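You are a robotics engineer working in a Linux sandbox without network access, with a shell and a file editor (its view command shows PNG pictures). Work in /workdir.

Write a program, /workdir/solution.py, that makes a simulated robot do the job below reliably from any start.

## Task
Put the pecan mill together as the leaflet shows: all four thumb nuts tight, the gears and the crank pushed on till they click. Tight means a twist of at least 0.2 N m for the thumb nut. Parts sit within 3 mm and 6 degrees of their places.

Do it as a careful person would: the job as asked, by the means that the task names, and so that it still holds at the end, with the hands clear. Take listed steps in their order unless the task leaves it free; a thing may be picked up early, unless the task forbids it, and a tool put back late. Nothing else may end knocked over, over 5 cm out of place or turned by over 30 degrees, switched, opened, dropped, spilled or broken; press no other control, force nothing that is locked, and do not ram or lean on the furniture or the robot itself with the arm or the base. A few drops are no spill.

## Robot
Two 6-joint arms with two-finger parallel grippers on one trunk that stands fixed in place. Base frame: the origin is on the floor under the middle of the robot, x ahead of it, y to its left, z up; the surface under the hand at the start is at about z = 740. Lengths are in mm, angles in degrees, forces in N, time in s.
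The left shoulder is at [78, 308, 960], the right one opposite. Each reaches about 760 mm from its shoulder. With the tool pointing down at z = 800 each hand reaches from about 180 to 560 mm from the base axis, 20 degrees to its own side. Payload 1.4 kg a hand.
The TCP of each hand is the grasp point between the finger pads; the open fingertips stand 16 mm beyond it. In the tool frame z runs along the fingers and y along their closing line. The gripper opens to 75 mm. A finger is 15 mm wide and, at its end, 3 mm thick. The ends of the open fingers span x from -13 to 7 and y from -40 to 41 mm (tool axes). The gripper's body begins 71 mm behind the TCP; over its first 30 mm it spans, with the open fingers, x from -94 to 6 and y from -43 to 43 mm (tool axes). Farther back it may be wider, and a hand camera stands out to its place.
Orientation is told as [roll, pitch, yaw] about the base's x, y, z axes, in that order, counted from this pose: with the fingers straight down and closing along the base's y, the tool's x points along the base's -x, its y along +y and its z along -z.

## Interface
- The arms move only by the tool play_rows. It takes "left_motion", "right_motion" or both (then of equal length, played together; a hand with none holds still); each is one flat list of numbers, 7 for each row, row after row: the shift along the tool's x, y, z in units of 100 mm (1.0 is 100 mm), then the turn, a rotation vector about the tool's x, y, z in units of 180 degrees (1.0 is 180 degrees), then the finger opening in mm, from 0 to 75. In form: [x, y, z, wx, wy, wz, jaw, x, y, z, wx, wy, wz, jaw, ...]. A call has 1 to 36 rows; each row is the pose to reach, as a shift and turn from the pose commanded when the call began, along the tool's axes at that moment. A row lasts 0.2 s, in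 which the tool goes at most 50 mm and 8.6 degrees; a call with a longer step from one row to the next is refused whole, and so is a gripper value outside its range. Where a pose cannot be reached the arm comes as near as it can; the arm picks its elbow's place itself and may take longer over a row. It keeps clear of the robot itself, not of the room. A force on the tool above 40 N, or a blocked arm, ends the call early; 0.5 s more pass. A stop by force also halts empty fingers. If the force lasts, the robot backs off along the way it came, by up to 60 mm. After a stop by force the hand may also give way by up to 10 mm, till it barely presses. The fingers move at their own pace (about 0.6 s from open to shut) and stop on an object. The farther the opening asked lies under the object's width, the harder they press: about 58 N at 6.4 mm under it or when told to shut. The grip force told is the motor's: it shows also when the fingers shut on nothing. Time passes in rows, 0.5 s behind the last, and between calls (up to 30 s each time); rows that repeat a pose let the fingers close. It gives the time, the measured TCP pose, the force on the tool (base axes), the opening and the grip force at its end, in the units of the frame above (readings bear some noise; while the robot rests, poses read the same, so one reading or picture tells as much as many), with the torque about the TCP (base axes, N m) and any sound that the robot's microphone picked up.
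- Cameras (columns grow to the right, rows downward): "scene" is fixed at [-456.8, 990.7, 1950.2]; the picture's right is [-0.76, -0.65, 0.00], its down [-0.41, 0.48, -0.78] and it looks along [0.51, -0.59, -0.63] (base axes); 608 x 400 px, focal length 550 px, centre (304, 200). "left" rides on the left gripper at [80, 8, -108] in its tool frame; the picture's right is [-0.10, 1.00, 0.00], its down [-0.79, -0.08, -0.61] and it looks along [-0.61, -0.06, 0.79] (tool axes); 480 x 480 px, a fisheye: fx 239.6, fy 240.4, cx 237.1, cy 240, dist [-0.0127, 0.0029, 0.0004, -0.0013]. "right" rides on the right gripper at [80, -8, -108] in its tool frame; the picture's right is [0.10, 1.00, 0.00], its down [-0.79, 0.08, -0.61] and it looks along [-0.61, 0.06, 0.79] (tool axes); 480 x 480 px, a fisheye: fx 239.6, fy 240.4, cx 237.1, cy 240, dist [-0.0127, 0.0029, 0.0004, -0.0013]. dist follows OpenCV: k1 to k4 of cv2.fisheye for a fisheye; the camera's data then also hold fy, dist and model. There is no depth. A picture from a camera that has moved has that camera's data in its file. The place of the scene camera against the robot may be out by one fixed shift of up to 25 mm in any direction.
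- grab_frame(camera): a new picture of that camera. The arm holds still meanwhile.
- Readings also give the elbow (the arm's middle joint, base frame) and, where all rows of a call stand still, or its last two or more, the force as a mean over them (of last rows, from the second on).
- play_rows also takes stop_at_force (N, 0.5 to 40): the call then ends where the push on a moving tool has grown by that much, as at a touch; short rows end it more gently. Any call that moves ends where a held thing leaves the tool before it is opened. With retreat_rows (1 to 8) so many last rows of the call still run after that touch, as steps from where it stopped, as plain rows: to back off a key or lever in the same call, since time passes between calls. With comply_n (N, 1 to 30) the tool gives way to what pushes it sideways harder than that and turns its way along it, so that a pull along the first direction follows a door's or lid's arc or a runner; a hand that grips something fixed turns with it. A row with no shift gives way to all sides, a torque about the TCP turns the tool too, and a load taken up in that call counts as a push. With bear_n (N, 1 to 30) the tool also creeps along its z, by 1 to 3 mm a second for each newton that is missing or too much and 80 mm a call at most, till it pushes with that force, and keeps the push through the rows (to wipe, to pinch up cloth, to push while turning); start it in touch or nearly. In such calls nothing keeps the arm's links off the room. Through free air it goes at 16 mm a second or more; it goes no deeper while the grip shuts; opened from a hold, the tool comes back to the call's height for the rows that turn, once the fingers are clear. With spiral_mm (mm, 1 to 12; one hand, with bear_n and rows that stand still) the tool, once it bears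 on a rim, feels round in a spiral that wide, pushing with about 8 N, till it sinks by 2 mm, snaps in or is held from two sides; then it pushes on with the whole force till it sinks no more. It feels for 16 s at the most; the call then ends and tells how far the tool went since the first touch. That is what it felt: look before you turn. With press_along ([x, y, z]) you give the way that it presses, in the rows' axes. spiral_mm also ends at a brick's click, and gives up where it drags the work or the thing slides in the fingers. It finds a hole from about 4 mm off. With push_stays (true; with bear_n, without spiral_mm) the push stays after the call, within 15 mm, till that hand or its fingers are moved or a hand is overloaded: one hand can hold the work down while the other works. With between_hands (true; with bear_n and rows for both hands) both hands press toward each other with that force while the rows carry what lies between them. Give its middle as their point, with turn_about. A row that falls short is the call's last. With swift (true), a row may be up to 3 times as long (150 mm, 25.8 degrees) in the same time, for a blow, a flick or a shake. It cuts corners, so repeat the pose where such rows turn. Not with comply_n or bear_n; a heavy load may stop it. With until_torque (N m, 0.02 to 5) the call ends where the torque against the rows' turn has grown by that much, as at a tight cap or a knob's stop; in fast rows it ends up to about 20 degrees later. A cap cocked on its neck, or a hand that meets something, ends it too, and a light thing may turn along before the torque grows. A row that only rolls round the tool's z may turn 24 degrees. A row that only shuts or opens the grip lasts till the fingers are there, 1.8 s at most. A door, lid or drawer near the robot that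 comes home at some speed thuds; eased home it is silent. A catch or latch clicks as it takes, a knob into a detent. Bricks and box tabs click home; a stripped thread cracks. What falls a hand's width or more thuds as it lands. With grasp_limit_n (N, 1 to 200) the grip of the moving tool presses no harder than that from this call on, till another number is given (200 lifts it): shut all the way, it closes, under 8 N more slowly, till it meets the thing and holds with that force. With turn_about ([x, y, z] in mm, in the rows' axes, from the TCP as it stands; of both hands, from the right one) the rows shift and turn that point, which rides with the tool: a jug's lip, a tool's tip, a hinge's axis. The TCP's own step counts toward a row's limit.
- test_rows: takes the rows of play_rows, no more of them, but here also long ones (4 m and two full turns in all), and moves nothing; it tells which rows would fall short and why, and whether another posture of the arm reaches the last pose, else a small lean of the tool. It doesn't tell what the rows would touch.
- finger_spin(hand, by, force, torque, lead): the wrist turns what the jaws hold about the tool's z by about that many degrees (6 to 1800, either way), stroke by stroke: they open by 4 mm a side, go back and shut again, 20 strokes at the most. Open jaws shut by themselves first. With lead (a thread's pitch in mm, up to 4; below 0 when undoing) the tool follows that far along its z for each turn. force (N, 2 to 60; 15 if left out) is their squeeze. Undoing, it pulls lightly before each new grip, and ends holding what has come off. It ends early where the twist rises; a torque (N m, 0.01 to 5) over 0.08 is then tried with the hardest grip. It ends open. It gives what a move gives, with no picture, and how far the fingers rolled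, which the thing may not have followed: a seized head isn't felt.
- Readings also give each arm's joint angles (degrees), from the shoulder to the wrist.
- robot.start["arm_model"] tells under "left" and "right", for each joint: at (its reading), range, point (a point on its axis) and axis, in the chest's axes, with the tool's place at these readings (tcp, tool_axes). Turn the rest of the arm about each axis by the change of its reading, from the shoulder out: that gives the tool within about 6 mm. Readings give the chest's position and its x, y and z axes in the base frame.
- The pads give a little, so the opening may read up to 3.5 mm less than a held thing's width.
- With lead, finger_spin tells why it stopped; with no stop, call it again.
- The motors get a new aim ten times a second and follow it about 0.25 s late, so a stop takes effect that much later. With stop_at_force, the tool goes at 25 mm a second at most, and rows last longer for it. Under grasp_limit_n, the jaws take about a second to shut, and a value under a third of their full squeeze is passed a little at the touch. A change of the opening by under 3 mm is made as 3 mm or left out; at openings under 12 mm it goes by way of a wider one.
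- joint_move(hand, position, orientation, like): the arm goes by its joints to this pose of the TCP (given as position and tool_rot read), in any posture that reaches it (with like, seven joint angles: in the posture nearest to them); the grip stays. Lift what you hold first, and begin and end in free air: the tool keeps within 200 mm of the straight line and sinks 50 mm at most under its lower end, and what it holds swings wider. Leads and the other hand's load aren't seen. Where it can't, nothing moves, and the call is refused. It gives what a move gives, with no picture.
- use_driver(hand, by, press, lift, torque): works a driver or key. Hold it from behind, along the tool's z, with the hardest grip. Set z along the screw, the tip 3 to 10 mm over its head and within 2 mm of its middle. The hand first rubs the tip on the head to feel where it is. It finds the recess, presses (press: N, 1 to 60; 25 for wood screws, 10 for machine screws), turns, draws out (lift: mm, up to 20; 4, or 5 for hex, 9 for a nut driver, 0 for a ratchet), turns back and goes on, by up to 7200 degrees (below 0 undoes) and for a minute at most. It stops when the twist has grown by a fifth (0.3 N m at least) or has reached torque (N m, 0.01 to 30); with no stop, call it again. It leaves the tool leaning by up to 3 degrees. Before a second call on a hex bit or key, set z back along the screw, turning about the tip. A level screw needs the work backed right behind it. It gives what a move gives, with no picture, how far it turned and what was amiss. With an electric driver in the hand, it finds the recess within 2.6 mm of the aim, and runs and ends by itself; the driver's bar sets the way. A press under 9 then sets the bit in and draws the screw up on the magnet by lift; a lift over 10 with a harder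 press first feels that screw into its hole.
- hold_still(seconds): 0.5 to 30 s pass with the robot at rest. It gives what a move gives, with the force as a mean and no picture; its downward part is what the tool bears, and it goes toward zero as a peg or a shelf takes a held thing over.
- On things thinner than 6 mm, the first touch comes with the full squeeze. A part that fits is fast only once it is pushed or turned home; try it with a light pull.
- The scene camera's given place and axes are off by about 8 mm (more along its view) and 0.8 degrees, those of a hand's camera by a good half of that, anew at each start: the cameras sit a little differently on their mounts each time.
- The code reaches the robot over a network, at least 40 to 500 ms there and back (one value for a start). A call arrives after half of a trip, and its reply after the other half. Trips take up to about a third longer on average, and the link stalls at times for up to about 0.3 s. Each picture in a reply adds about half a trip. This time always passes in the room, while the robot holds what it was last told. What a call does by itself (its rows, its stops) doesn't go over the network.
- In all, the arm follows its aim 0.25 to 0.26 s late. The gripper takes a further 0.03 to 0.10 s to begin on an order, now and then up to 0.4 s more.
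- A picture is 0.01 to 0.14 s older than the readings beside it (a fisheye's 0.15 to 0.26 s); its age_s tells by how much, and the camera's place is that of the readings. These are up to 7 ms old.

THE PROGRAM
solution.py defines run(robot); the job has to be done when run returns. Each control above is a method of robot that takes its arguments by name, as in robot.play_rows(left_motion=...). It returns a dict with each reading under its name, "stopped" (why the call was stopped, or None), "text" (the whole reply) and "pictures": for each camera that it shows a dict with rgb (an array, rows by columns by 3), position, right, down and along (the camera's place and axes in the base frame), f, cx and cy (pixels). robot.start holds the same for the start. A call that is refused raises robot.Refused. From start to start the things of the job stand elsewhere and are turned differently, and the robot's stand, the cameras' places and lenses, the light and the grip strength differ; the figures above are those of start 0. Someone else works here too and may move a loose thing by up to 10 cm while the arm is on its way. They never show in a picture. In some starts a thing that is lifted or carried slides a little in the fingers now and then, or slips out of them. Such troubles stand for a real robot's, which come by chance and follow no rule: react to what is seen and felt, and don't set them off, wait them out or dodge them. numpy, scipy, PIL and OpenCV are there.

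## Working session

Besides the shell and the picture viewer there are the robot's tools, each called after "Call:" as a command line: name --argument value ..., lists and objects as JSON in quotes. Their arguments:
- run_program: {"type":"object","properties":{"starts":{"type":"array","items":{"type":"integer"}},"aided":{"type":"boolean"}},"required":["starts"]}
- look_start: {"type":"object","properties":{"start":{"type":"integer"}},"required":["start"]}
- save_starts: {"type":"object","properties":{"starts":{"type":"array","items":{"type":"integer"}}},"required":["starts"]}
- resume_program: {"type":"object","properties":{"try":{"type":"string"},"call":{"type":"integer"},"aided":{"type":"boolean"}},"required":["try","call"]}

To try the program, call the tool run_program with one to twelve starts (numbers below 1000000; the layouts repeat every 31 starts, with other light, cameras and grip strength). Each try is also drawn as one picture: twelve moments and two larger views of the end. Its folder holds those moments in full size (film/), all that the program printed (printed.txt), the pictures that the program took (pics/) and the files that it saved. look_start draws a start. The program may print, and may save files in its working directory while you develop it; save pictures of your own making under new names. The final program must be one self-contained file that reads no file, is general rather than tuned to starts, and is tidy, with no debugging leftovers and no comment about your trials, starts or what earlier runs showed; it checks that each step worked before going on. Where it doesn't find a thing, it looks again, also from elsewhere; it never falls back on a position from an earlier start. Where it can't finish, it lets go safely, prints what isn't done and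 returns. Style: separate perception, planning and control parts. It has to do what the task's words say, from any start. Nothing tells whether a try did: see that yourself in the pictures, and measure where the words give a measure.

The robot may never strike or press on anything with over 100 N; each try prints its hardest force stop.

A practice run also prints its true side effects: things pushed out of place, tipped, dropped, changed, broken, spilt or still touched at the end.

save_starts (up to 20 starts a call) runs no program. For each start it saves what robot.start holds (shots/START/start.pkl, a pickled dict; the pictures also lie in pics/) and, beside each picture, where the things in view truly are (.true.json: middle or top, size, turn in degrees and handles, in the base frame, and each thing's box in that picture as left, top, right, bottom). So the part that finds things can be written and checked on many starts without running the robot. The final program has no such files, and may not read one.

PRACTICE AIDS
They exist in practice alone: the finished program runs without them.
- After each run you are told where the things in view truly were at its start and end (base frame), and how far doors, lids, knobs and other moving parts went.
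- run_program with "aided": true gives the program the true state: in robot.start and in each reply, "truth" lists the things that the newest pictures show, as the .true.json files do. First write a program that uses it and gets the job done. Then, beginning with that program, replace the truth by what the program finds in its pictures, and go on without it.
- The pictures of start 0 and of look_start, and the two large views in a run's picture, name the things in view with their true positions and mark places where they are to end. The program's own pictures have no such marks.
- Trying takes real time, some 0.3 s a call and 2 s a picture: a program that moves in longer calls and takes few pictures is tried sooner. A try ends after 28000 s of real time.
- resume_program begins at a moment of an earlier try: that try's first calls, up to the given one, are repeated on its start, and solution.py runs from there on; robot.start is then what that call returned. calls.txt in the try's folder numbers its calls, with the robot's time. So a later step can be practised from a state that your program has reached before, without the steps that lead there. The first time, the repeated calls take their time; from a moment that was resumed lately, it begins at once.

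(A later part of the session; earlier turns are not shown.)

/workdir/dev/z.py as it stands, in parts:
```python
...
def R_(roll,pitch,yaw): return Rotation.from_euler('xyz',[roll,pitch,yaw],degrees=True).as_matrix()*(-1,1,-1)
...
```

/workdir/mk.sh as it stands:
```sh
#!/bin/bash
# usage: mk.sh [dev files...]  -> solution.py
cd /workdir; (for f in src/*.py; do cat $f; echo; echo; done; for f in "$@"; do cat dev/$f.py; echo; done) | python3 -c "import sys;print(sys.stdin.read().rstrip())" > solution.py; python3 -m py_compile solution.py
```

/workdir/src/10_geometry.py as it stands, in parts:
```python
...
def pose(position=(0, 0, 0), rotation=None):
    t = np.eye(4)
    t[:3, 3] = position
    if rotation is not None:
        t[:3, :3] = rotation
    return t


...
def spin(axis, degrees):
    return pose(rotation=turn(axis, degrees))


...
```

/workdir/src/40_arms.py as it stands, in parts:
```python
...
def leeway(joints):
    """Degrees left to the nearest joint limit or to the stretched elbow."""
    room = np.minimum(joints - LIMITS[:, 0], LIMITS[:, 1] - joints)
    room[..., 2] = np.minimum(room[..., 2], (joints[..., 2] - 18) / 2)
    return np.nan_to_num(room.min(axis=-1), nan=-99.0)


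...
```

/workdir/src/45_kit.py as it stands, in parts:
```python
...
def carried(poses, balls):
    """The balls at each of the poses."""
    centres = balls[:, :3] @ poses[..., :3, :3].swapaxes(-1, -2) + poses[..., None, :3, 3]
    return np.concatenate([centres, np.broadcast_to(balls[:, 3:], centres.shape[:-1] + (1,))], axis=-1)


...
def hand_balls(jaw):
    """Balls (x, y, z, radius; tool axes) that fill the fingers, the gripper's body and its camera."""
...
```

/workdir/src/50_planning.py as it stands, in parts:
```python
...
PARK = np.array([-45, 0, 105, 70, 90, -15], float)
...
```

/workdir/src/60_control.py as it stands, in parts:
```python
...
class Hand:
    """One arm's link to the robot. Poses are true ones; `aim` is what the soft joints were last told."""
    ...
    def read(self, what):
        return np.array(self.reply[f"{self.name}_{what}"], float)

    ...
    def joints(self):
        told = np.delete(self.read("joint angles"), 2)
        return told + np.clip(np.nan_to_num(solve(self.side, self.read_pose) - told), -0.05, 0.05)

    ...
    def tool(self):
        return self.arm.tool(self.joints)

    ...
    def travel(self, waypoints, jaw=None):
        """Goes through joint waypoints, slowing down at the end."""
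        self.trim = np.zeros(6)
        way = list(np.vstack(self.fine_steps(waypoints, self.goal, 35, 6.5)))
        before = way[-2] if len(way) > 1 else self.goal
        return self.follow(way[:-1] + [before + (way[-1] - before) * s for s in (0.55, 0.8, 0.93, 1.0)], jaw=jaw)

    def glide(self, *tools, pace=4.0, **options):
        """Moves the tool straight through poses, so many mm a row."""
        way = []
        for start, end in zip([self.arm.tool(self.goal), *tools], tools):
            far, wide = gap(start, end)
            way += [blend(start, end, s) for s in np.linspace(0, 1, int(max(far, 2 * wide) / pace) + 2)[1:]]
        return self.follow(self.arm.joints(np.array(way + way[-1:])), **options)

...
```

Call:
run_program --starts '[82]' --aided true

```text
start 82: the program ran to its end; ended at 83 s after 53 calls; force stops 0; side effects: none; picture: runs/031_start82/film.png
truly, at the start (base frame, mm): mill frame middle [420.0, 42.0, 824.0], turned -83.0 degrees; catch box middle [260.0, 185.0, 762.0], turned 28.0 degrees; white bearing middle [269.0, 34.0, 752.0], turned -130.0 degrees; blue bearing middle [264.0, 399.0, 757.0], turned -31.0 degrees; white bearing middle [349.0, 217.0, 752.0], turned -88.0 degrees; blue bearing middle [371.0, 407.0, 757.0], turned -51.0 degrees; black roller middle [592.0, 256.0, 769.0], turned -81.0 degrees; silver roller middle [594.0, 188.0, 769.0], turned -81.0 degrees; hopper middle [518.0, -221.0, 770.0], turned -100.0 degrees; finger guard middle [262.0, -486.0, 762.0], turned -163.0 degrees; hopper lid middle [462.0, -488.0, 758.0], turned -70.0 degrees; black gear middle [377.0, -173.0, 750.0], turned -148.0 degrees; brass gear middle [251.0, -323.0, 750.0], turned 143.0 degrees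; crank middle [269.0, -398.0, 751.0], turned -125.0 degrees; thumb nut middle [582.0, 7.0, 748.0], turned -17.0 degrees; thumb nut middle [313.0, -152.0, 748.0], turned 150.0 degrees
truly, at the end (base frame, mm): mill frame middle [420.0, 42.0, 824.0], turned -83.0 degrees; catch box middle [260.0, 185.0, 762.0], turned 28.0 degrees; white bearing middle [269.0, 34.0, 752.0], turned -130.0 degrees; blue bearing middle [264.0, 399.0, 757.0], turned -31.0 degrees; white bearing middle [349.0, 217.0, 752.0], turned -88.0 degrees; blue bearing middle [371.0, 407.0, 757.0], turned -51.0 degrees; silver roller middle [594.0, 188.0, 769.0], turned -81.0 degrees; hopper middle [517.0, -221.0, 770.0], turned -99.0 degrees; finger guard middle [262.0, -486.0, 762.0], turned -163.0 degrees; hopper lid middle [462.0, -488.0, 758.0], turned -70.0 degrees; black gear middle [377.0, -173.0, 750.0], turned -148.0 degrees; brass gear middle [251.0, -323.0, 750.0], turned 143.0 degrees; crank middle [269.0, -398.0, 751.0], turned -125.0 degrees; thumb nut middle [582.0, 7.0, 748.0], turned -17.0 degrees; thumb nut middle [313.0, -152.0, 748.0], turned 150.0 degrees; thumb nut middle [264.0, -221.0, 748.0], turned 72.0 degrees
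4, 15, 16, 17, 18, 19, 20, 21, 22, 23, 24, 25, 26, 27, 28, 29, 30, 31, 32, 33, 34, 35, 36 (row 12: the arm would meet the robot's body; short by 8.0 mm and 0.0 degrees; no clear posture reaches the last pose from here)
down90 51.1439485014845 right hand would fall short: row 22, 23, 24, 25, 26, 27, 28, 29, 30, 31, 32, 33, 34, 35, 36 (row 22: the arm would meet the robot's body; short by 6.0 mm and 0.0 degrees; no clear posture reaches the last pose from here)
back30 35.95950799993027 right hand would fall short: row 24, 25, 26, 27, 28, 29, 30, 31, 32, 33, 34, 35, 36 (row 24: the arm would meet the robot's body; short by 6.0 mm and 0.0 degrees; no clear posture reaches the last pose from here)
side 34.79111234812652 right hand would fall short: row 1, 2, 3, 4, 5, 6, 7, 8, 9, 10, 11, 12, 13, 14, 15, 16, 17, 18, 19, 20, 21, 22, 23, 24, 25, 26, 27, 28, 29, 30, 31, 32, 33, 34, 35, 36 (row 1: the arm would meet the robot's body; short by 29.0 mm and 3.0 degrees; no clear posture reaches the last pose from here)
gear 41.69687114358419 right hand would fall short: row 28, 29, 30, 31, 32, 33, 34, 35, 36 (row 28: the arm would meet the robot's body; short by 6.0 mm and 0.0 degrees; no clear posture reaches the last pose from here; it does with the tool turned by [0.0, 30.0, 0.0] degrees about the base axes)
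gear90 3.5978061068093723 right hand would fall short: row 21, 22, 23, 33, 34, 35, 36 (row 21: joint 4 at its end (1 is at the shoulder); short by 6.0 mm and 1.0 degrees; no clear posture reaches the last pose from here)
20 model contact at 756 [(776, np.float64(-0.9)), (771, np.float64(0.1)), (766, np.float64(-0.7)), (761, np.float64(-1.7)), (756, np.float64(-0.1)), (751, np.float64(-0.0)), (746, np.float64(5.3)), (741, np.float64(10.4))] [-4.3 -2.  12.3]
55 model contact at 768 [(788, np.float64(-1.5)), (783, np.float64(1.8)), (778, np.float64(5.2)), (773, np.float64(9.3))] [-0.9 -0.9  2.2]
65 model contact at 791 [(811, np.float64(-0.3)), (806, np.float64(-1.1)), (801, np.float64(-1.6)), (796, np.float64(-1.0)), (791, np.float64(-0.3)), (786, np.float64(-1.3)), (781, np.float64(-0.9)), (776, np.float64(2.5)), (771, np.float64(6.7)), (766, np.float64(10.8))] [-4.2 -1.4  8.4]
75 model contact at 813 [(833, np.float64(-1.6)), (828, np.float64(-1.1)), (823, np.float64(-1.5)), (818, np.float64(-1.0)), (813, np.float64(-1.2)), (808, np.float64(-1.2)), (803, np.float64(-1.8)), (798, np.float64(-1.5)), (793, np.float64(4.1)), (788, np.float64(10.4))] [-0.7  0.3  1.9]
```

```bash
cd /workdir; cat > dev/e15.py <<'E'
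def run(robot):
    L,R=Hand(robot,'left'),Hand(robot,'right'); h=L
    R.travel([PARK]); h.travel([PARK],0)
    h.travel([h.arm.joints(pose((520,430,1000),R_(0,-35,16)))],0)
    for tilt,roll in ((35,0),(45,0),(55,0),(65,0),(75,0),(55,30),(55,-30),(60,90),(70,90)):
        T=lambda z:pose((610,470,z),R_(0,-tilt,17))@spin(Z,roll)
        low=(carried(T(0),hand_balls(0))@(0,0,1,-1)).min(); z0=740-low+25
        if leeway(h.arm.joints(T(z0)))<1: print('skip',tilt,roll); continue
        h.travel([h.arm.joints(T(z0+40)),h.arm.joints(T(z0))]); out=[]
        for z in np.arange(z0-5,max(z0-90,725),-5):
            h.glide(T(z),pace=2.5); out.append(int(round(h.tool[2,3])))
            if h.tool[2,3]-z>7: break
        print(tilt,roll,'model contact at',round(740-low),out[-5:],h.read('force')); h.glide(T(z0+40),pace=8)
E
./mk.sh z e15
```

```text
(no output)
```

Call:
run_program --starts '[82]' --aided true

```text
start 82: the program ran to its end; ended at 187 s after 114 calls; force stops 0; side effects: none; picture: runs/032_start82/film.png
truly, at the start (base frame, mm): mill frame middle [420.0, 42.0, 824.0], turned -83.0 degrees; catch box middle [260.0, 185.0, 762.0], turned 28.0 degrees; white bearing middle [269.0, 34.0, 752.0], turned -130.0 degrees; blue bearing middle [264.0, 399.0, 757.0], turned -31.0 degrees; white bearing middle [349.0, 217.0, 752.0], turned -88.0 degrees; blue bearing middle [371.0, 407.0, 757.0], turned -51.0 degrees; black roller middle [592.0, 256.0, 769.0], turned -81.0 degrees; silver roller middle [594.0, 188.0, 769.0], turned -81.0 degrees; hopper middle [518.0, -221.0, 770.0], turned -100.0 degrees; finger guard middle [262.0, -486.0, 762.0], turned -163.0 degrees; hopper lid middle [462.0, -488.0, 758.0], turned -70.0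 degrees; black gear middle [377.0, -173.0, 750.0], turned -148.0 degrees; brass gear middle [251.0, -323.0, 750.0], turned 143.0 degrees; crank middle [269.0, -398.0, 751.0], turned -125.0 degrees; thumb nut middle [582.0, 7.0, 748.0], turned -17.0 degrees; thumb nut middle [313.0, -152.0, 748.0], turned 150.0 degrees
truly, at the end (base frame, mm): mill frame middle [420.0, 42.0, 824.0], turned -83.0 degrees; catch box middle [260.0, 185.0, 762.0], turned 28.0 degrees; white bearing middle [269.0, 34.0, 752.0], turned -130.0 degrees; blue bearing middle [264.0, 399.0, 757.0], turned -31.0 degrees; white bearing middle [349.0, 217.0, 752.0], turned -88.0 degrees; blue bearing middle [371.0, 407.0, 757.0], turned -51.0 degrees; black roller middle [592.0, 256.0, 769.0], turned -81.0 degrees; silver roller middle [594.0, 188.0, 769.0], turned -81.0 degrees; hopper middle [518.0, -221.0, 770.0], turned -100.0 degrees; finger guard middle [262.0, -486.0, 762.0], turned -163.0 degrees; hopper lid middle [462.0, -488.0, 758.0], turned -70.0 degrees; black gear middle [377.0, -173.0, 750.0], turned -148.0 degrees; brass gear middle [251.0, -323.0, 750.0], turned 143.0 degrees; crank middle [269.0, -398.0, 751.0], turned -125.0 degrees; thumb nut middle [582.0, 7.0, 748.0], turned -17.0 degrees; thumb nut middle [313.0, -152.0, 748.0], turned 150.0 degrees
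35 0 model contact at 755 [755, 749, 745, 743, 743] [-2.2 -1.   3.1]
45 0 model contact at 754 [747, 745, 741, 740, 739] [-2.  -1.7  4.6]
55 0 model contact at 768 [756, 753, 748, 747, 747] [-4.4 -1.2  6.1]
65 0 model contact at 791 [779, 776, 772, 772, 772] [-5.8 -2.  10.4]
75 0 model contact at 813 [807, 803, 798, 797, 799] [-5.6 -1.1  8.5]
55 30 model contact at 762 [746, 744, 736, 736, 735] [-3.7 -1.3  4.6]
55 -30 model contact at 762 [752, 746, 744, 744, 744] [-5.  -0.4  9.4]
60 90 model contact at 749 [749, 744, 739, 735, 730] [-1.3  0.4  0.7]
70 90 model contact at 759 [754, 749, 743, 743, 744] [-1.9 -0.7  2.9]
```

```bash
cd /workdir; cat mk.sh; wc -l src/* dev/*.py
```

```text
#!/bin/bash
# usage: mk.sh [dev files...]  -> solution.py
cd /workdir; (for f in src/*.py; do cat $f; echo; echo; done; for f in "$@"; do cat dev/$f.py; echo; done) | python3 -c "import sys;print(sys.stdin.read().rstrip())" > solution.py; python3 -m py_compile solution.py
    11 src/00_head.py
    88 src/10_geometry.py
   117 src/20_shapes.py
   107 src/25_parts.py
   226 src/30_vision.py
   193 src/40_arms.py
    71 src/42_bench.py
   206 src/43_finder.py
   140 src/45_kit.py
    76 src/48_bench.py
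   113 src/50_planning.py
   103 src/52_transfer.py
    96 src/54_millplan.py
   112 src/60_control.py
    66 dev/base.py
    23 dev/cam.py
    20 dev/d1.py
    47 dev/dat.py
    30 dev/e1.py
    19 dev/e10.py
    20 dev/e11.py
    18 dev/e12.py
    21 dev/e13.py
    27 dev/e14.py
    13 dev/e15.py
    25 dev/e2.py
    24 dev/e3.py
    25 dev/e4.py
    16 dev/e5.py
     3 dev/e6.py
    20 dev/e7.py
     6 dev/e8.py
    17 dev/e9.py
    15 dev/f1.py
    35 dev/f2.py
    24 dev/inv.py
    12 dev/inv2.py
     7 dev/k1.py
    27 dev/k2.py
    35 dev/k3.py
    61 dev/lib.py
    20 dev/m1.py
    22 dev/m2.py
    64 dev/m3.py
     4 dev/off.py
    11 dev/p1.py
    17 dev/p2.py
    24 dev/p3.py
    40 dev/p4.py
     7 dev/showp.py
     7 dev/t1.py
    10 dev/t2.py
     9 dev/t3.py
     7 dev/t4.py
    13 dev/t5.py
     6 dev/t6.py
     9 dev/t7.py
     5 dev/t8.py
    41 dev/x.py
    97 dev/y.py
     9 dev/z.py
  2737 total
```

```bash
cd /workdir; cat src/00_head.py src/10_geometry.py src/20_shapes.py
```

```text
"""Puts the pecan mill together as its leaflet shows."""

from collections import namedtuple
from functools import cached_property, lru_cache

import cv2
import numpy as np
from scipy.ndimage import distance_transform_edt
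from scipy.spatial import ConvexHull
from scipy.spatial.distance import cdist
from scipy.spatial.transform import Rotation
# ---------------------------------------------------------------- geometry

X, Y, Z = np.eye(3)


def unit(v):
    v = np.asarray(v, float)
    return v / (np.linalg.norm(v, axis=-1, keepdims=True) + 1e-12)


def turn(axis, degrees):
    """Rotation matrix about an axis."""
    return Rotation.from_rotvec(unit(axis) * np.radians(degrees)).as_matrix()


def pose(position=(0, 0, 0), rotation=None):
    t = np.eye(4)
    t[:3, 3] = position
    if rotation is not None:
        t[:3, :3] = rotation
    return t


def shift(x=0.0, y=0.0, z=0.0):
    return pose((x, y, z))


def spin(axis, degrees):
    return pose(rotation=turn(axis, degrees))


def inv(t):
    return np.linalg.inv(t)


def apply(t, points):
    return np.asarray(points, float) @ t[:3, :3].T + t[:3, 3]


def step_pose(step):
    """Pose from six numbers: a shift in mm and a rotation vector in degrees."""
    return pose(step[:3], Rotation.from_rotvec(np.radians(step[3:])).as_matrix())


def pose_step(t):
    twisted = (t[..., [2, 0, 1], [1, 2, 0]] - t[..., [1, 2, 0], [2, 0, 1]]) / 2
    angle = np.arctan2(np.linalg.norm(twisted, axis=-1), (np.einsum("...ii", t) - 2) / 2)
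    return np.concatenate([t[..., :3, 3], np.degrees(angle)[..., None] * unit(twisted + 1e-9)], axis=-1)


def gap(a, b):
    """Distance and angle between two poses."""
    step = pose_step(inv(a) @ b)
    return np.linalg.norm(step[..., :3], axis=-1), np.linalg.norm(step[..., 3:], axis=-1)


def blend(a, b, share):
    return a @ step_pose(pose_step(inv(a) @ b) * share)


def skew(v):
    return np.array([[0, -v[2], v[1]], [v[2], 0, -v[0]], [-v[1], v[0], 0]])


def adjoint(t):
    """Carries a small step from the axes of pose t into the axes that t is given in."""
    r = t[:3, :3]
    return np.block([[r, np.radians(1) * skew(t[:3, 3]) @ r], [np.zeros((3, 3)), r]])


def spread(*sigmas):
    return np.diag(np.square(np.array(sigmas, float)))


def flat_pose(x, y, yaw, z=0.0):
    return pose((x, y, z), turn(Z, yaw))


def yaw_of(t):
    return np.degrees(np.arctan2(t[1, 0] - t[0, 1], t[0, 0] + t[1, 1]))


def heading(v):
    return np.degrees(np.arctan2(v[1], v[0]))


def wrap(degrees, period=360.0):
    return (degrees + period / 2) % period - period / 2
# ---------------------------------------------------------------- shapes

class Piece:
    """A convex solid (its face planes), with its sharp edges and its round limbs."""

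    def __init__(self, corners=None, edges=(), limbs=(), paint=None):
        self.paint = paint
        self.corners = np.zeros((0, 3)) if corners is None else np.array(corners, float)
        self.edges = np.array(edges, float).reshape(-1, 2, 3)
        self.limbs = np.array(limbs, float).reshape(-1, 8)

    def planes(self):
        faces = ConvexHull(self.corners).equations
        return faces[np.unique(faces.round(4) + 0.0, axis=0, return_index=True)[1]]

    def moved(self, t):
        limbs = np.c_[apply(t, self.limbs[:, :3]), self.limbs[:, 3:6] @ t[:3, :3].T, self.limbs[:, 6:]]
        return Piece(apply(t, self.corners), apply(t, self.edges), limbs, self.paint)


def painted(paint, *pieces):
    return [Piece(piece.corners, piece.edges, piece.limbs, paint) for piece in pieces]


def loop(points):
    return list(zip(points, np.roll(points, -1, axis=0)))


def prism(foot, top):
    return Piece(list(foot) + list(top), loop(foot) + loop(top) + list(zip(foot, top)))


def box(xs, ys, zs):
    plan = [(xs[0], ys[0]), (xs[1], ys[0]), (xs[1], ys[1]), (xs[0], ys[1])]
    return prism(*[[(x, y, z) for x, y in plan] for z in zs])


def circle(radius, z, count=24, centre=(0, 0), arc=(0, 360)):
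    angles = np.radians(np.linspace(*arc, count + 1))
    return np.c_[centre[0] + radius * np.cos(angles), centre[1] + radius * np.sin(angles), np.full(count + 1, z)]


def line(points):
    """An edge that belongs to no solid of its own, such as the rim of a hole."""
    return Piece(edges=list(zip(points[:-1], points[1:])))


def barrel(radius, zs, centre=(0, 0), top_radius=None, rims=(True, True)):
    """A cylinder or a cone's stump along z."""
    radii = (radius, radius if top_radius is None else top_radius)
    count = int(np.clip(3 * max(radii), 12, 48))
    edges = [e for r, z, rim in zip(radii, zs, rims) if rim for e in line(circle(r, z, count, centre)).edges]
    rungs = max(1, round(abs(zs[1] - zs[0]) / 3))
    slope = (radii[1] - radii[0]) / (zs[1] - zs[0])
    limbs = [(*centre, zs[0] + (zs[1] - zs[0]) * s, 0, 0, 1, radii[0] + (radii[1] - radii[0]) * s, slope)
             for s in (np.arange(rungs) + 0.5) / rungs]
    return Piece(np.vstack([circle(r, z, 12, centre)[:-1] for r, z in zip(radii, zs)]), edges, limbs)


class Shape:
    """A rigid thing made of pieces: it tells what it hides and where its edges run."""

    def __init__(self, pieces, pitch=3.0):
        self.pieces = pieces
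        solids = [p.planes() for p in pieces if len(p.corners)]
        self.planes = np.vstack(solids)
        self.first = np.cumsum([0] + [len(s) for s in solids[:-1]])
        self.corners = np.vstack([p.corners for p in pieces])
        self.centre = (self.corners.min(0) + self.corners.max(0)) / 2
        self.radius = np.linalg.norm(self.corners - self.centre, axis=1).max()
        self.limbs = np.vstack([p.limbs for p in pieces])
        self.edges = np.vstack([p.edges for p in pieces])
        spans = self.edges[:, 1] - self.edges[:, 0]
        counts = np.maximum(1, np.round(np.linalg.norm(spans, axis=1) / pitch)).astype(int)
        index = np.repeat(np.arange(len(counts)), counts)
        share = (np.arange(len(index)) - (np.cumsum(counts) - counts)[index] + 0.5) / counts[index]
        points, tangents = self.edges[index, 0] + spans[index] * share[:, None], unit(spans[index])
        marks = np.concatenate([np.full(len(p.edges), not len(p.corners)) for p in pieces])[index]
        keep = marks | self._creased(points, tangents) if len(points) else marks
        self.points, self.tangents, self.index, self.share = points[keep], tangents[keep], index[keep], share[keep]

    def _creased(self, points, tangents):
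        """False where an edge is buried in another piece or lies flush with it."""
        u = unit(np.cross(tangents, (0.31, 0.57, 0.76)))
        v = np.cross(tangents, u)
        angles = np.linspace(0, 2 * np.pi, 24, endpoint=False)
        filled = np.mean([self.depth(points + 0.3 * (np.cos(a) * u + np.sin(a) * v)) < 1e-6 for a in angles], axis=0)
        return (abs(filled - 0.5) > 0.05) & (filled < 0.93)

    def depth(self, points):
        """About the distance of points from the shape; below zero inside."""
        heights = points @ self.planes[:, :3].T + self.planes[:, 3]
        return np.maximum.reduceat(heights, self.first, axis=1).min(axis=1)

    def hides(self, points, eye, margin=-0.15):
        """Which points lie behind the shape, grown by the margin, as seen from the eye."""
        there = points @ self.planes[:, :3].T + self.planes[:, 3] - margin
        here = self.planes[:, :3] @ eye + self.planes[:, 3] - margin
        rate = there - here
        cut = -here / np.where(abs(rate) < 1e-9, 1e-9, rate)
        enter = np.maximum.reduceat(np.where(rate < 0, cut, 0.0), self.first, axis=1)
        leave = np.minimum.reduceat(np.where(rate >= 0, cut, 1.0), self.first, axis=1)
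        return (np.maximum(enter, 0) < np.minimum(leave, 1)).any(axis=1)

    def outline(self, eye):
        """Points and tangents of all edges and limbs, for an eye given in the shape's axes."""
        centre, axis, radius, slope = np.split(self.limbs, [3, 6, 7], axis=1)
        along = np.sum((eye - centre) * axis, axis=1, keepdims=True)
        across = eye - centre - along * axis
        cosine = (radius + slope * along) / (np.linalg.norm(across, axis=1, keepdims=True) + 1e-9)
        seen = abs(cosine[:, 0]) < 0.95
        points, tangents = [self.points], [self.tangents]
        for side in (1, -1):
            out = cosine * unit(across) + side * np.sqrt(np.maximum(0, 1 - cosine ** 2)) * np.cross(axis, unit(across))
            points.append((centre + radius * out)[seen])
            tangents.append(unit(axis + slope * out)[seen])
        return np.vstack(points), np.vstack(tangents)
```

```bash
cd /workdir; cat src/25_parts.py src/30_vision.py
```

```text
# ---------------------------------------------------------------- the kit and the hand
# The mill's axes: origin on the bench under the rollers' gap, x along the mill, -y to its front, z up.

TABLE = 740.0
FLOOR, SILL, TOP, STUD_TOP = 5.5, 89.3, 149.4, 169.2
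SLOT_Y, AXLE_X, AXLE_Z, PLATE = 44.0, 20.0, 114.2, 4.0
STUDS = [(x, y) for y in (44.0, -44.0) for x in (-74.0, 74.0)]
LEVEL = spin(X, 90)  # lays a z axis level, pointing to the front
SIGNS = (1, -1)


def frame_pieces():
    pieces = [box((-100, 100), (-76, 64), (2, FLOOR)), box((-40, 40), (-53, -35), (54.5, SILL)),
              box((-40, 40), (35, 53), (FLOOR, SILL))]
    for i in SIGNS:
        pieces.append(box((i * 44, i * 50), (-35, 35), (FLOOR, TOP)))
        for j in SIGNS:
            pieces += [box((i * 40, i * 88), (j * 35, j * 53), (FLOOR, TOP)),
                       box((i * 34.7, i * 40), (j * 49.5, j * 53), (SILL, TOP)),
                       box((i * 34.7, i * 40), (j * 35, j * 38.5), (SILL, TOP))]
    return pieces + [barrel(2.7, (TOP, STUD_TOP), stud) for stud in STUDS]


def bearing_pieces(paint, height, notched_on_top):
    notched, plain, sense = (height, 0, -1) if notched_on_top else (0, height, 1)
    arcs = [circle(5.6, 0, 6, (x, notched), (0, 180 * sense))[:, :2] for x in (AXLE_X, -AXLE_X)]
    face = np.vstack([(-39, plain), (39, plain), (39, notched), *arcs, (-39, notched), (-39, plain)])
    edges = [line(np.insert(face, 1, y, axis=1)) for y in (-5, 5)]
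    edges += [line([(x, -5, z), (x, 5, z)]) for x, z in face[:-1] if abs(z - notched) < 0.1 or z == plain]
    return [Piece(box((-39, 39), (-5, 5), (0, height)).corners, paint=paint)] + edges


def box_pieces():
    walls = [box((-35.5, 35.5), ys, (2, 42)) for ys in ((-41, -37.8), (54.8, 58))]
    walls += [box((i * 32.3, i * 35.5), (-37.8, 54.8), (2, 42)) for i in SIGNS]
    knob = [barrel(3.2, (41, 50), (0, 21)).moved(LEVEL), barrel(7.5, (50, 58.3), (0, 21)).moved(LEVEL)]
    return painted("wooden", box((-35.5, 35.5), (-41, 58), (0, 2)), *walls) + painted("brass", *knob)


def roller_pieces(paint, crank_end):
    shaft = [barrel(4.8, (-53, -32.4), rims=(True, False)), barrel(4.8, (32.4, 55), rims=(False, False)),
             barrel(3.9, (55, 73), rims=(False, not crank_end))] + [barrel(2.9, (73, 90), rims=(False, True))] * crank_end
    return [piece.moved(LEVEL) for piece in painted(paint, barrel(18, (-32.4, 32.4))) + painted("grey", *shaft)]


def cradle_pieces():
    """What the rollers lie on, in the axes of either roller."""
    return [box((-20, 20), (i * 38, i * 49), (-29, -3)) for i in SIGNS]


def sheet(xs, ys, zs):
    """A thin slab, of which only the upper edges show."""
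    slab = box(xs, ys, zs)
    return Piece(slab.corners, slab.edges[4:8])


def hopper_pieces():
    def strip(half, z):
        return np.array([(-half, -half, z), (half, -half, z), (half - 3.2, 3.2 - half, z), (3.2 - half, 3.2 - half, z)])

    walls = [prism(strip(29, PLATE), strip(39.1, 59.5)).moved(spin(Z, 90 * k)) for k in range(4)]
    holes = [line(circle(3.6, PLATE, 12, stud)) for stud in STUDS] + [line(circle(19.7, PLATE))]
    return painted("grey", sheet((-88, 88), (-53, 53), (0, PLATE)), *walls) + holes


def guard_pieces():
    bars = [sheet((-25, 25), (y - 2, y + 2), (0, 4)).moved(spin(Z, a)) for y in (-23, 0, 23) for a in (0, 90)]
    return painted("white", barrel(6.8, (27.5, 44.5)), barrel(2.9, (4, 27.5)), *bars)


def lid_pieces():
    return painted("brown", barrel(12, (25, 36)), barrel(6.4, (13, 25))) + [box((-41, 41), (-41, 41), (8.5, 13))]


def gear_pieces(paint):
    return painted(paint, barrel(18.5, (0, 9)), barrel(9.9, (9, 20))) + [line(circle(3.9, 20, 12)), line(circle(21, 9, 40))]


def nut_pieces():
    return painted("black", barrel(12.8, (5, 17))) + [line(circle(2.8, 17, 12))]


def crank_pieces():
    handle = barrel(6.5, (4.5, 29), (0, -59), 10.2, (True, False)), barrel(10.2, (29, 46), (0, -59), 7.8, (False, True))
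    return painted("brown", *handle) + painted("grey", barrel(10.6, (0, 16)), box((-6.3, 6.3), (-64, 0), (0.5, 4.5)))


# A finger's sections, in tool axes: z, its sloping back's x, its straight front's x, its thickness.
FINGER = [(15.5, -6, 5, 2.6), (8, -12.5, 6.5, 2.8), (0, -19.3, 7, 3.9), (-10, -25.7, 7, 5.4), (-20, -32.1, 7, 8.6),
          (-30, -40.6, 7, 13), (-40, -49.3, 7, 17.2), (-50, -61.1, 7, 21.3), (-60, -80, 7, 23.7)]


@lru_cache(maxsize=64)
def hand_shape(jaw):
    """The fingers at an opening and the gripper's body, as the hand's own camera sees them."""
    pieces = [Piece(box((-94, 7), (-50, 50), (-101, -62)).corners)]
    for side in SIGNS:
        rings = [np.array([(front, side * (jaw / 2 + relief), z), (front, side * (jaw / 2 + thick), z),
                           (back, side * (jaw / 2 + relief + 2), z), (back, side * (jaw / 2 + relief), z)])
                 for z, back, front, thick in FINGER for relief in [max(0, -20 - z) / 20]]
        pieces += [Piece(np.vstack(pair)) for pair in zip(rings, rings[1:])]
        pieces += [line([r[1] for r in rings[:-1]]), line([r[3] for r in rings[:-2]]), line(rings[0][:2])]
    return Shape(pieces, 1.5)


FRAME, CRADLE = Shape(frame_pieces(), 4.0), Shape(cradle_pieces())
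CHEST = Shape([Piece(box((60, 155), (y, y + 110), (825, 895)).corners) for y in range(-440, 440, 110)])
# ---------------------------------------------------------------- perception: pictures and edge fitting

def camera_pose(picture):
    axes = np.column_stack([picture[k] for k in ("right", "down", "along")])
    return pose(picture["position"], Rotation.from_matrix(axes).as_matrix())


def pixel_grid(columns, rows):
    return np.dstack(np.meshgrid(np.arange(columns), np.arange(rows)))


class View:
    """One picture of a hand's fisheye. Points are given in the camera's axes: right, down, along."""

    def __init__(self, picture, arm, width):
        self.rgb = cv2.GaussianBlur(np.asarray(picture["rgb"], np.uint8), (0, 0), 0.7)
        self.focal = np.array([picture["f"], picture["fy"]])
        self.centre = np.array([picture["cx"], picture["cy"]])
        self.dist = picture["dist"]
        self.size = np.array(self.rgb.shape[1::-1])
        self.arm, self.joints = arm, solve(arm.side, camera_pose(picture) @ inv(arm.told_mount))
        self.fingers = hand_shape(round(width))

    @property
    def camera(self):
        return self.arm.tool(self.joints) @ self.arm.mount

    @property
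    def hand(self):
        """The hand as a screen: a shape, its place in the camera's axes, and a margin."""
        return self.fingers, inv(self.arm.mount), 1.5

    @cached_property
    def open_sight(self):
        """The pixels that lie within the lens's circle and are not taken by the hand."""
        mask = cv2.dilate(silhouette(self, *self.hand[:2]), np.ones((7, 7))) == 0
        pixels = pixel_grid(*self.size)
        return mask & self.covers(pixels) & (self.rays(pixels) @ self.arm.mount[2, :3] > 0.2)

    def on_plane(self, pixels, z=TABLE):
        """Where the rays of pixels meet a level plane; far away for rays that do not."""
        camera = self.camera
        rays = self.rays(pixels) @ camera[:3, :3].T
        return camera[:3, 3] + rays * ((z - camera[2, 3]) / np.minimum(rays[..., 2:], -0.02))

    @cached_property
    def _tint(self):
        red, green, blue = np.moveaxis(np.log(np.float32(self.rgb) + 8), 2, 0)
        tint = np.dstack([(red + green + blue) / 3, red - green, blue - green])
        coarse, spots = tint[::4, ::4], self.on_plane(pixel_grid(*self.size)[::4, ::4])
        bench = self.open_sight[::4, ::4] & (abs(spots[..., 0] - 550) < 400) & (abs(spots[..., 1]) < 900)
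        like = bench & (abs(coarse[..., 1] - 0.27) < 0.22) & (coarse[..., 2] < -0.12)
        wood = np.median(coarse[like | (like.sum() < 50)], axis=0)
        for blur in (14, 7):
            weight = np.float32(bench * np.exp(-0.5 * np.sum(((coarse - wood) / (0.35, 0.05, 0.08)) ** 2, axis=2)))[..., None]
            wood = cv2.GaussianBlur(coarse * weight, (0, 0), blur) + 0.02 * wood
            wood /= cv2.GaussianBlur(weight, (0, 0), blur)[..., None] + 0.02
        return np.int8(np.clip(60 * (tint - cv2.resize(wood, tuple(self.size))), -127, 127))

    def tint(self, window):
        """How much lighter, redder and bluer than the bench's wood around it each pixel is (logarithms)."""
        return self._tint[window] / np.float32(60)

    def _stretch(self, angle):
        return np.polyval(list(self.dist[::-1]) + [1], angle * angle)

    def project(self, points):
        off = np.hypot(points[..., 0], points[..., 1]) + 1e-9
        angle = np.minimum(np.arctan2(off, points[..., 2]), 1.5)
        return self.centre + self.focal * points[..., :2] * (angle * self._stretch(angle) / off)[..., None]

    def rays(self, pixels):
        flat = (np.asarray(pixels, float) - self.centre) / self.focal
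        off = np.linalg.norm(flat, axis=-1, keepdims=True) + 1e-9
        angle = off
        for _ in range(4):
            angle = off / self._stretch(angle)
        return np.concatenate([flat / off * np.sin(angle), np.cos(angle)], axis=-1)

    def covers(self, pixels, border=4):
        inside = np.all((pixels > border) & (pixels < self.size - 1 - border), axis=-1)
        return inside & (np.linalg.norm((pixels - self.centre) / self.focal, axis=-1) < 1.05)

    def sample(self, pixels, image=None):
        pixels = np.asarray(pixels, np.float32)
        grid = pixels.reshape(pixels.shape[0], -1, 2)
        image = self.rgb if image is None else image
        values = cv2.remap(image, grid[..., 0], grid[..., 1], cv2.INTER_LINEAR, borderMode=cv2.BORDER_REPLICATE)
        return np.float32(values).reshape(pixels.shape[:-1] + image.shape[2:])


def visible_edges(view, shape, place, screens=()):
    """The edge points of a shape at a place (camera axes) that neither it nor the screens hide."""
    eye = inv(place)[:3, 3]
    points, tangents = shape.outline(eye)
    keep = view.covers(view.project(apply(place, points)))
    keep &= abs(np.sum(unit(points - eye) * tangents, axis=1)) < 0.97
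    keep[keep] = ~shape.hides(points[keep], eye)
    for screen, at, margin in screens:
        there = inv(at)
        keep[keep] = ~screen.hides(apply(there @ place, points[keep]), there[:3, 3], margin)
    return points[keep], tangents[keep]


def edge_geometry(view, place, points, tangents):
    """Pixels of edge points, the edges' normals there, and how a step of the shape moves them along these."""
    seen = apply(place, points)
    pixels = view.project(seen)
    rates = np.stack([(view.project(seen + 0.01 * place[:3, k]) - pixels) / 0.01 for k in range(3)], axis=-1)
    along = unit(np.einsum("nij,nj->ni", rates, tangents))
    normals = np.c_[-along[:, 1], along[:, 0]]
    pull = np.einsum("ni,nij->nj", normals, rates)
    return pixels, normals, np.c_[pull, np.radians(1) * np.cross(points, pull)]


def edge_strength(view, pixels, normals, reach):
    """Colour contrast across each edge point at half-pixel offsets along its normal."""
    offsets = np.arange(-2 * reach - 2, 2 * reach + 3) / 2
    along = np.c_[normals[:, 1], -normals[:, 0]]
    lines = pixels[:, None] + normals[:, None] * offsets[None, :, None]
    colours = sum(view.sample(lines + k * along[:, None]) for k in (-1.5, 0, 1.5)) / 3
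    change = np.linalg.norm(colours[:, 4:] - colours[:, :-4], axis=-1)
    level = np.linalg.norm(colours.mean(axis=1), axis=-1, keepdims=True)
    return offsets[2:-2], change / (0.5 * level + 40)


def find_edges(view, pixels, normals, reach):
    """For each edge point the offsets of the three strongest picture edges near it, and their weights."""
    offsets, strength = edge_strength(view, pixels, normals, reach)
    before, middle, after = strength[:, :-2], strength[:, 1:-1], strength[:, 2:]
    peaks = np.where((middle > before) & (middle >= after), middle, 0.0)
    best = np.argsort(-peaks, axis=1)[:, :3]
    rows = np.arange(len(pixels))[:, None]
    fine = 0.25 * (before - after) / np.minimum(before - 2 * middle + after, -1e-6)
    weight = np.clip((peaks[rows, best] - 0.04) / 0.16, 0, None)
    return offsets[1:-1][best] + np.clip(fine[rows, best], -0.25, 0.25), np.minimum(weight, weight ** 0.3)


Fit = namedtuple("Fit", "place score count info")


def fit_shape(view, shape, guess, doubt, screens=(), reaches=(10, 6, 3, 2), start=None):
    """Moves a shape from a guessed place (camera axes; doubt: its covariance) onto the picture's edges."""
    place = guess if start is None else start
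    prior = np.linalg.inv(doubt)
    for reach in reaches:
        points, tangents = visible_edges(view, shape, place, screens)
        if len(points) < 8:
            return Fit(guess, 0.0, 0, np.zeros((6, 6)))
        pixels, normals, rates = edge_geometry(view, place, points, tangents)
        offsets, weights = find_edges(view, pixels, normals, reach)
        drift, step = pose_step(inv(guess) @ place), np.zeros(6)
        trust = min(1.0, 40 / len(points))
        for width in np.geomspace(0.6 * reach, max(0.5, 0.2 * reach), 6):
            misses = offsets - (rates @ step)[:, None]
            votes = weights * np.exp(-0.5 * (misses / width) ** 2)
            votes /= votes.sum(axis=1, keepdims=True) + 0.2
            scale = trust / (0.6 * width) ** 2
            info = scale * rates.T @ (rates * votes.sum(axis=1)[:, None])
            step += np.linalg.solve(info + prior, scale * rates.T @ (votes * misses).sum(axis=1) - prior @ (drift + step))
        place = place @ step_pose(step)
    misses = offsets - (rates @ step)[:, None]
    score = np.mean(np.max(np.minimum(weights, 1) * np.exp(-0.5 * (misses / 0.8) ** 2), axis=1))
    return Fit(place, score, len(points), info)


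def silhouette(view, shape, place, pieces=None):
    """The part of the picture that a shape, or some pieces of it, cover."""
    mask = np.zeros(tuple(view.size[::-1]), np.uint8)
    for piece in shape.pieces if pieces is None else pieces:
        if len(piece.corners):
            points = apply(place, np.vstack([piece.corners, piece.edges.mean(axis=1)]))
            if points[:, 2].min() > 5:
                cv2.fillConvexPoly(mask, cv2.convexHull(np.round(8 * view.project(points)).astype(np.int32)), 1, shift=3)
    return mask


def swing(view, place, shape, by):
    """The place that a shape has if the camera is turned till it shows so many pixels farther."""
    ray = unit(apply(place, shape.centre))
    aim = view.rays(view.project(ray) + by)
    return pose(rotation=Rotation.from_rotvec(np.cross(ray, aim)).as_matrix()) @ place


def slide_onto(view, shape, place, evidence, reach):
    """Slides a shape across the picture to where it covers the most evidence (1 for it, -1 against it)."""
    mask = silhouette(view, shape, place)
    x, y, w, h = cv2.boundingRect(mask)
    if not w:
        return place, 0.0
    window = cv2.getRectSubPix(evidence, (w + 2 * reach, h + 2 * reach), (x + (w - 1) / 2, y + (h - 1) / 2))
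    _, best, _, at = cv2.minMaxLoc(cv2.matchTemplate(window, np.float32(mask[y:y + h, x:x + w]), cv2.TM_CCORR))
    return swing(view, place, shape, np.array(at) - reach), best


def contrast_maps(rgb):
    """For eight directions, how surely each pixel lies on an edge across that direction."""
    level = 0.5 * np.linalg.norm(rgb, axis=2) + 40
    across, down = [cv2.Sobel(rgb, -1, *axis, scale=0.25) for axis in ((1, 0), (0, 1))]
    xx, xy, yy = [np.sum(a * b, axis=2) / level ** 2 for a, b in ((across, across), (across, down), (down, down))]
    along = [c * c * xx + 2 * c * s * xy + s * s * yy for c, s in circle(1, 0, 8, arc=(0, 180))[:-1, :2]]
    maps = np.sqrt(np.maximum(np.float32(along), 0))
    return [cv2.GaussianBlur(m, (0, 0), 1.0) for m in np.clip((maps - np.roll(maps, 4, axis=0) - 0.02) / 0.15, 0, 1)]


def likely_shifts(view, shape, place, screens, reach, count=3):
    """The places, slid across the picture by up to so many pixels, where a shape's edges meet the most contrast, and how much."""
    points, tangents = visible_edges(view, shape, place, screens)
    if len(points) < 8:
        return [(place, 0.0)]
    every = len(points) // 150 + 1
    pixels, normals, _ = edge_geometry(view, place, points[::every], tangents[::every])
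    pixels = np.round(pixels).astype(int)
    low, span = pixels.min(axis=0), 2 * reach + 1
    maps = contrast_maps(view.sample(pixel_grid(*np.ptp(pixels, axis=0) + span) + low - reach))
    turns = np.round(np.arctan2(normals[:, 1], normals[:, 0]) / np.pi * len(maps)).astype(int) % len(maps)
    sums = sum(maps[k][y:y + span, x:x + span] for k, (x, y) in zip(turns, pixels - low))
    peaks = np.argwhere(sums >= cv2.dilate(sums, np.ones((5, 5))))
    return [(swing(view, place, shape, (x - reach, y - reach)), sums[y, x] / len(pixels))
            for y, x in peaks[np.argsort(-sums[tuple(peaks.T)])[:count]]]


def search_shape(view, shape, guess, doubt, screens, reach):
    """Fits a shape that may show up to so many pixels away from where it is guessed."""
    starts = [place for place, _ in likely_shifts(view, shape, guess, screens, reach, 1 + reach // 8)]
    return max((fit_shape(view, shape, guess, doubt, screens, (4, 3, 2), start) for start in starts), key=lambda fit: fit.score)
```

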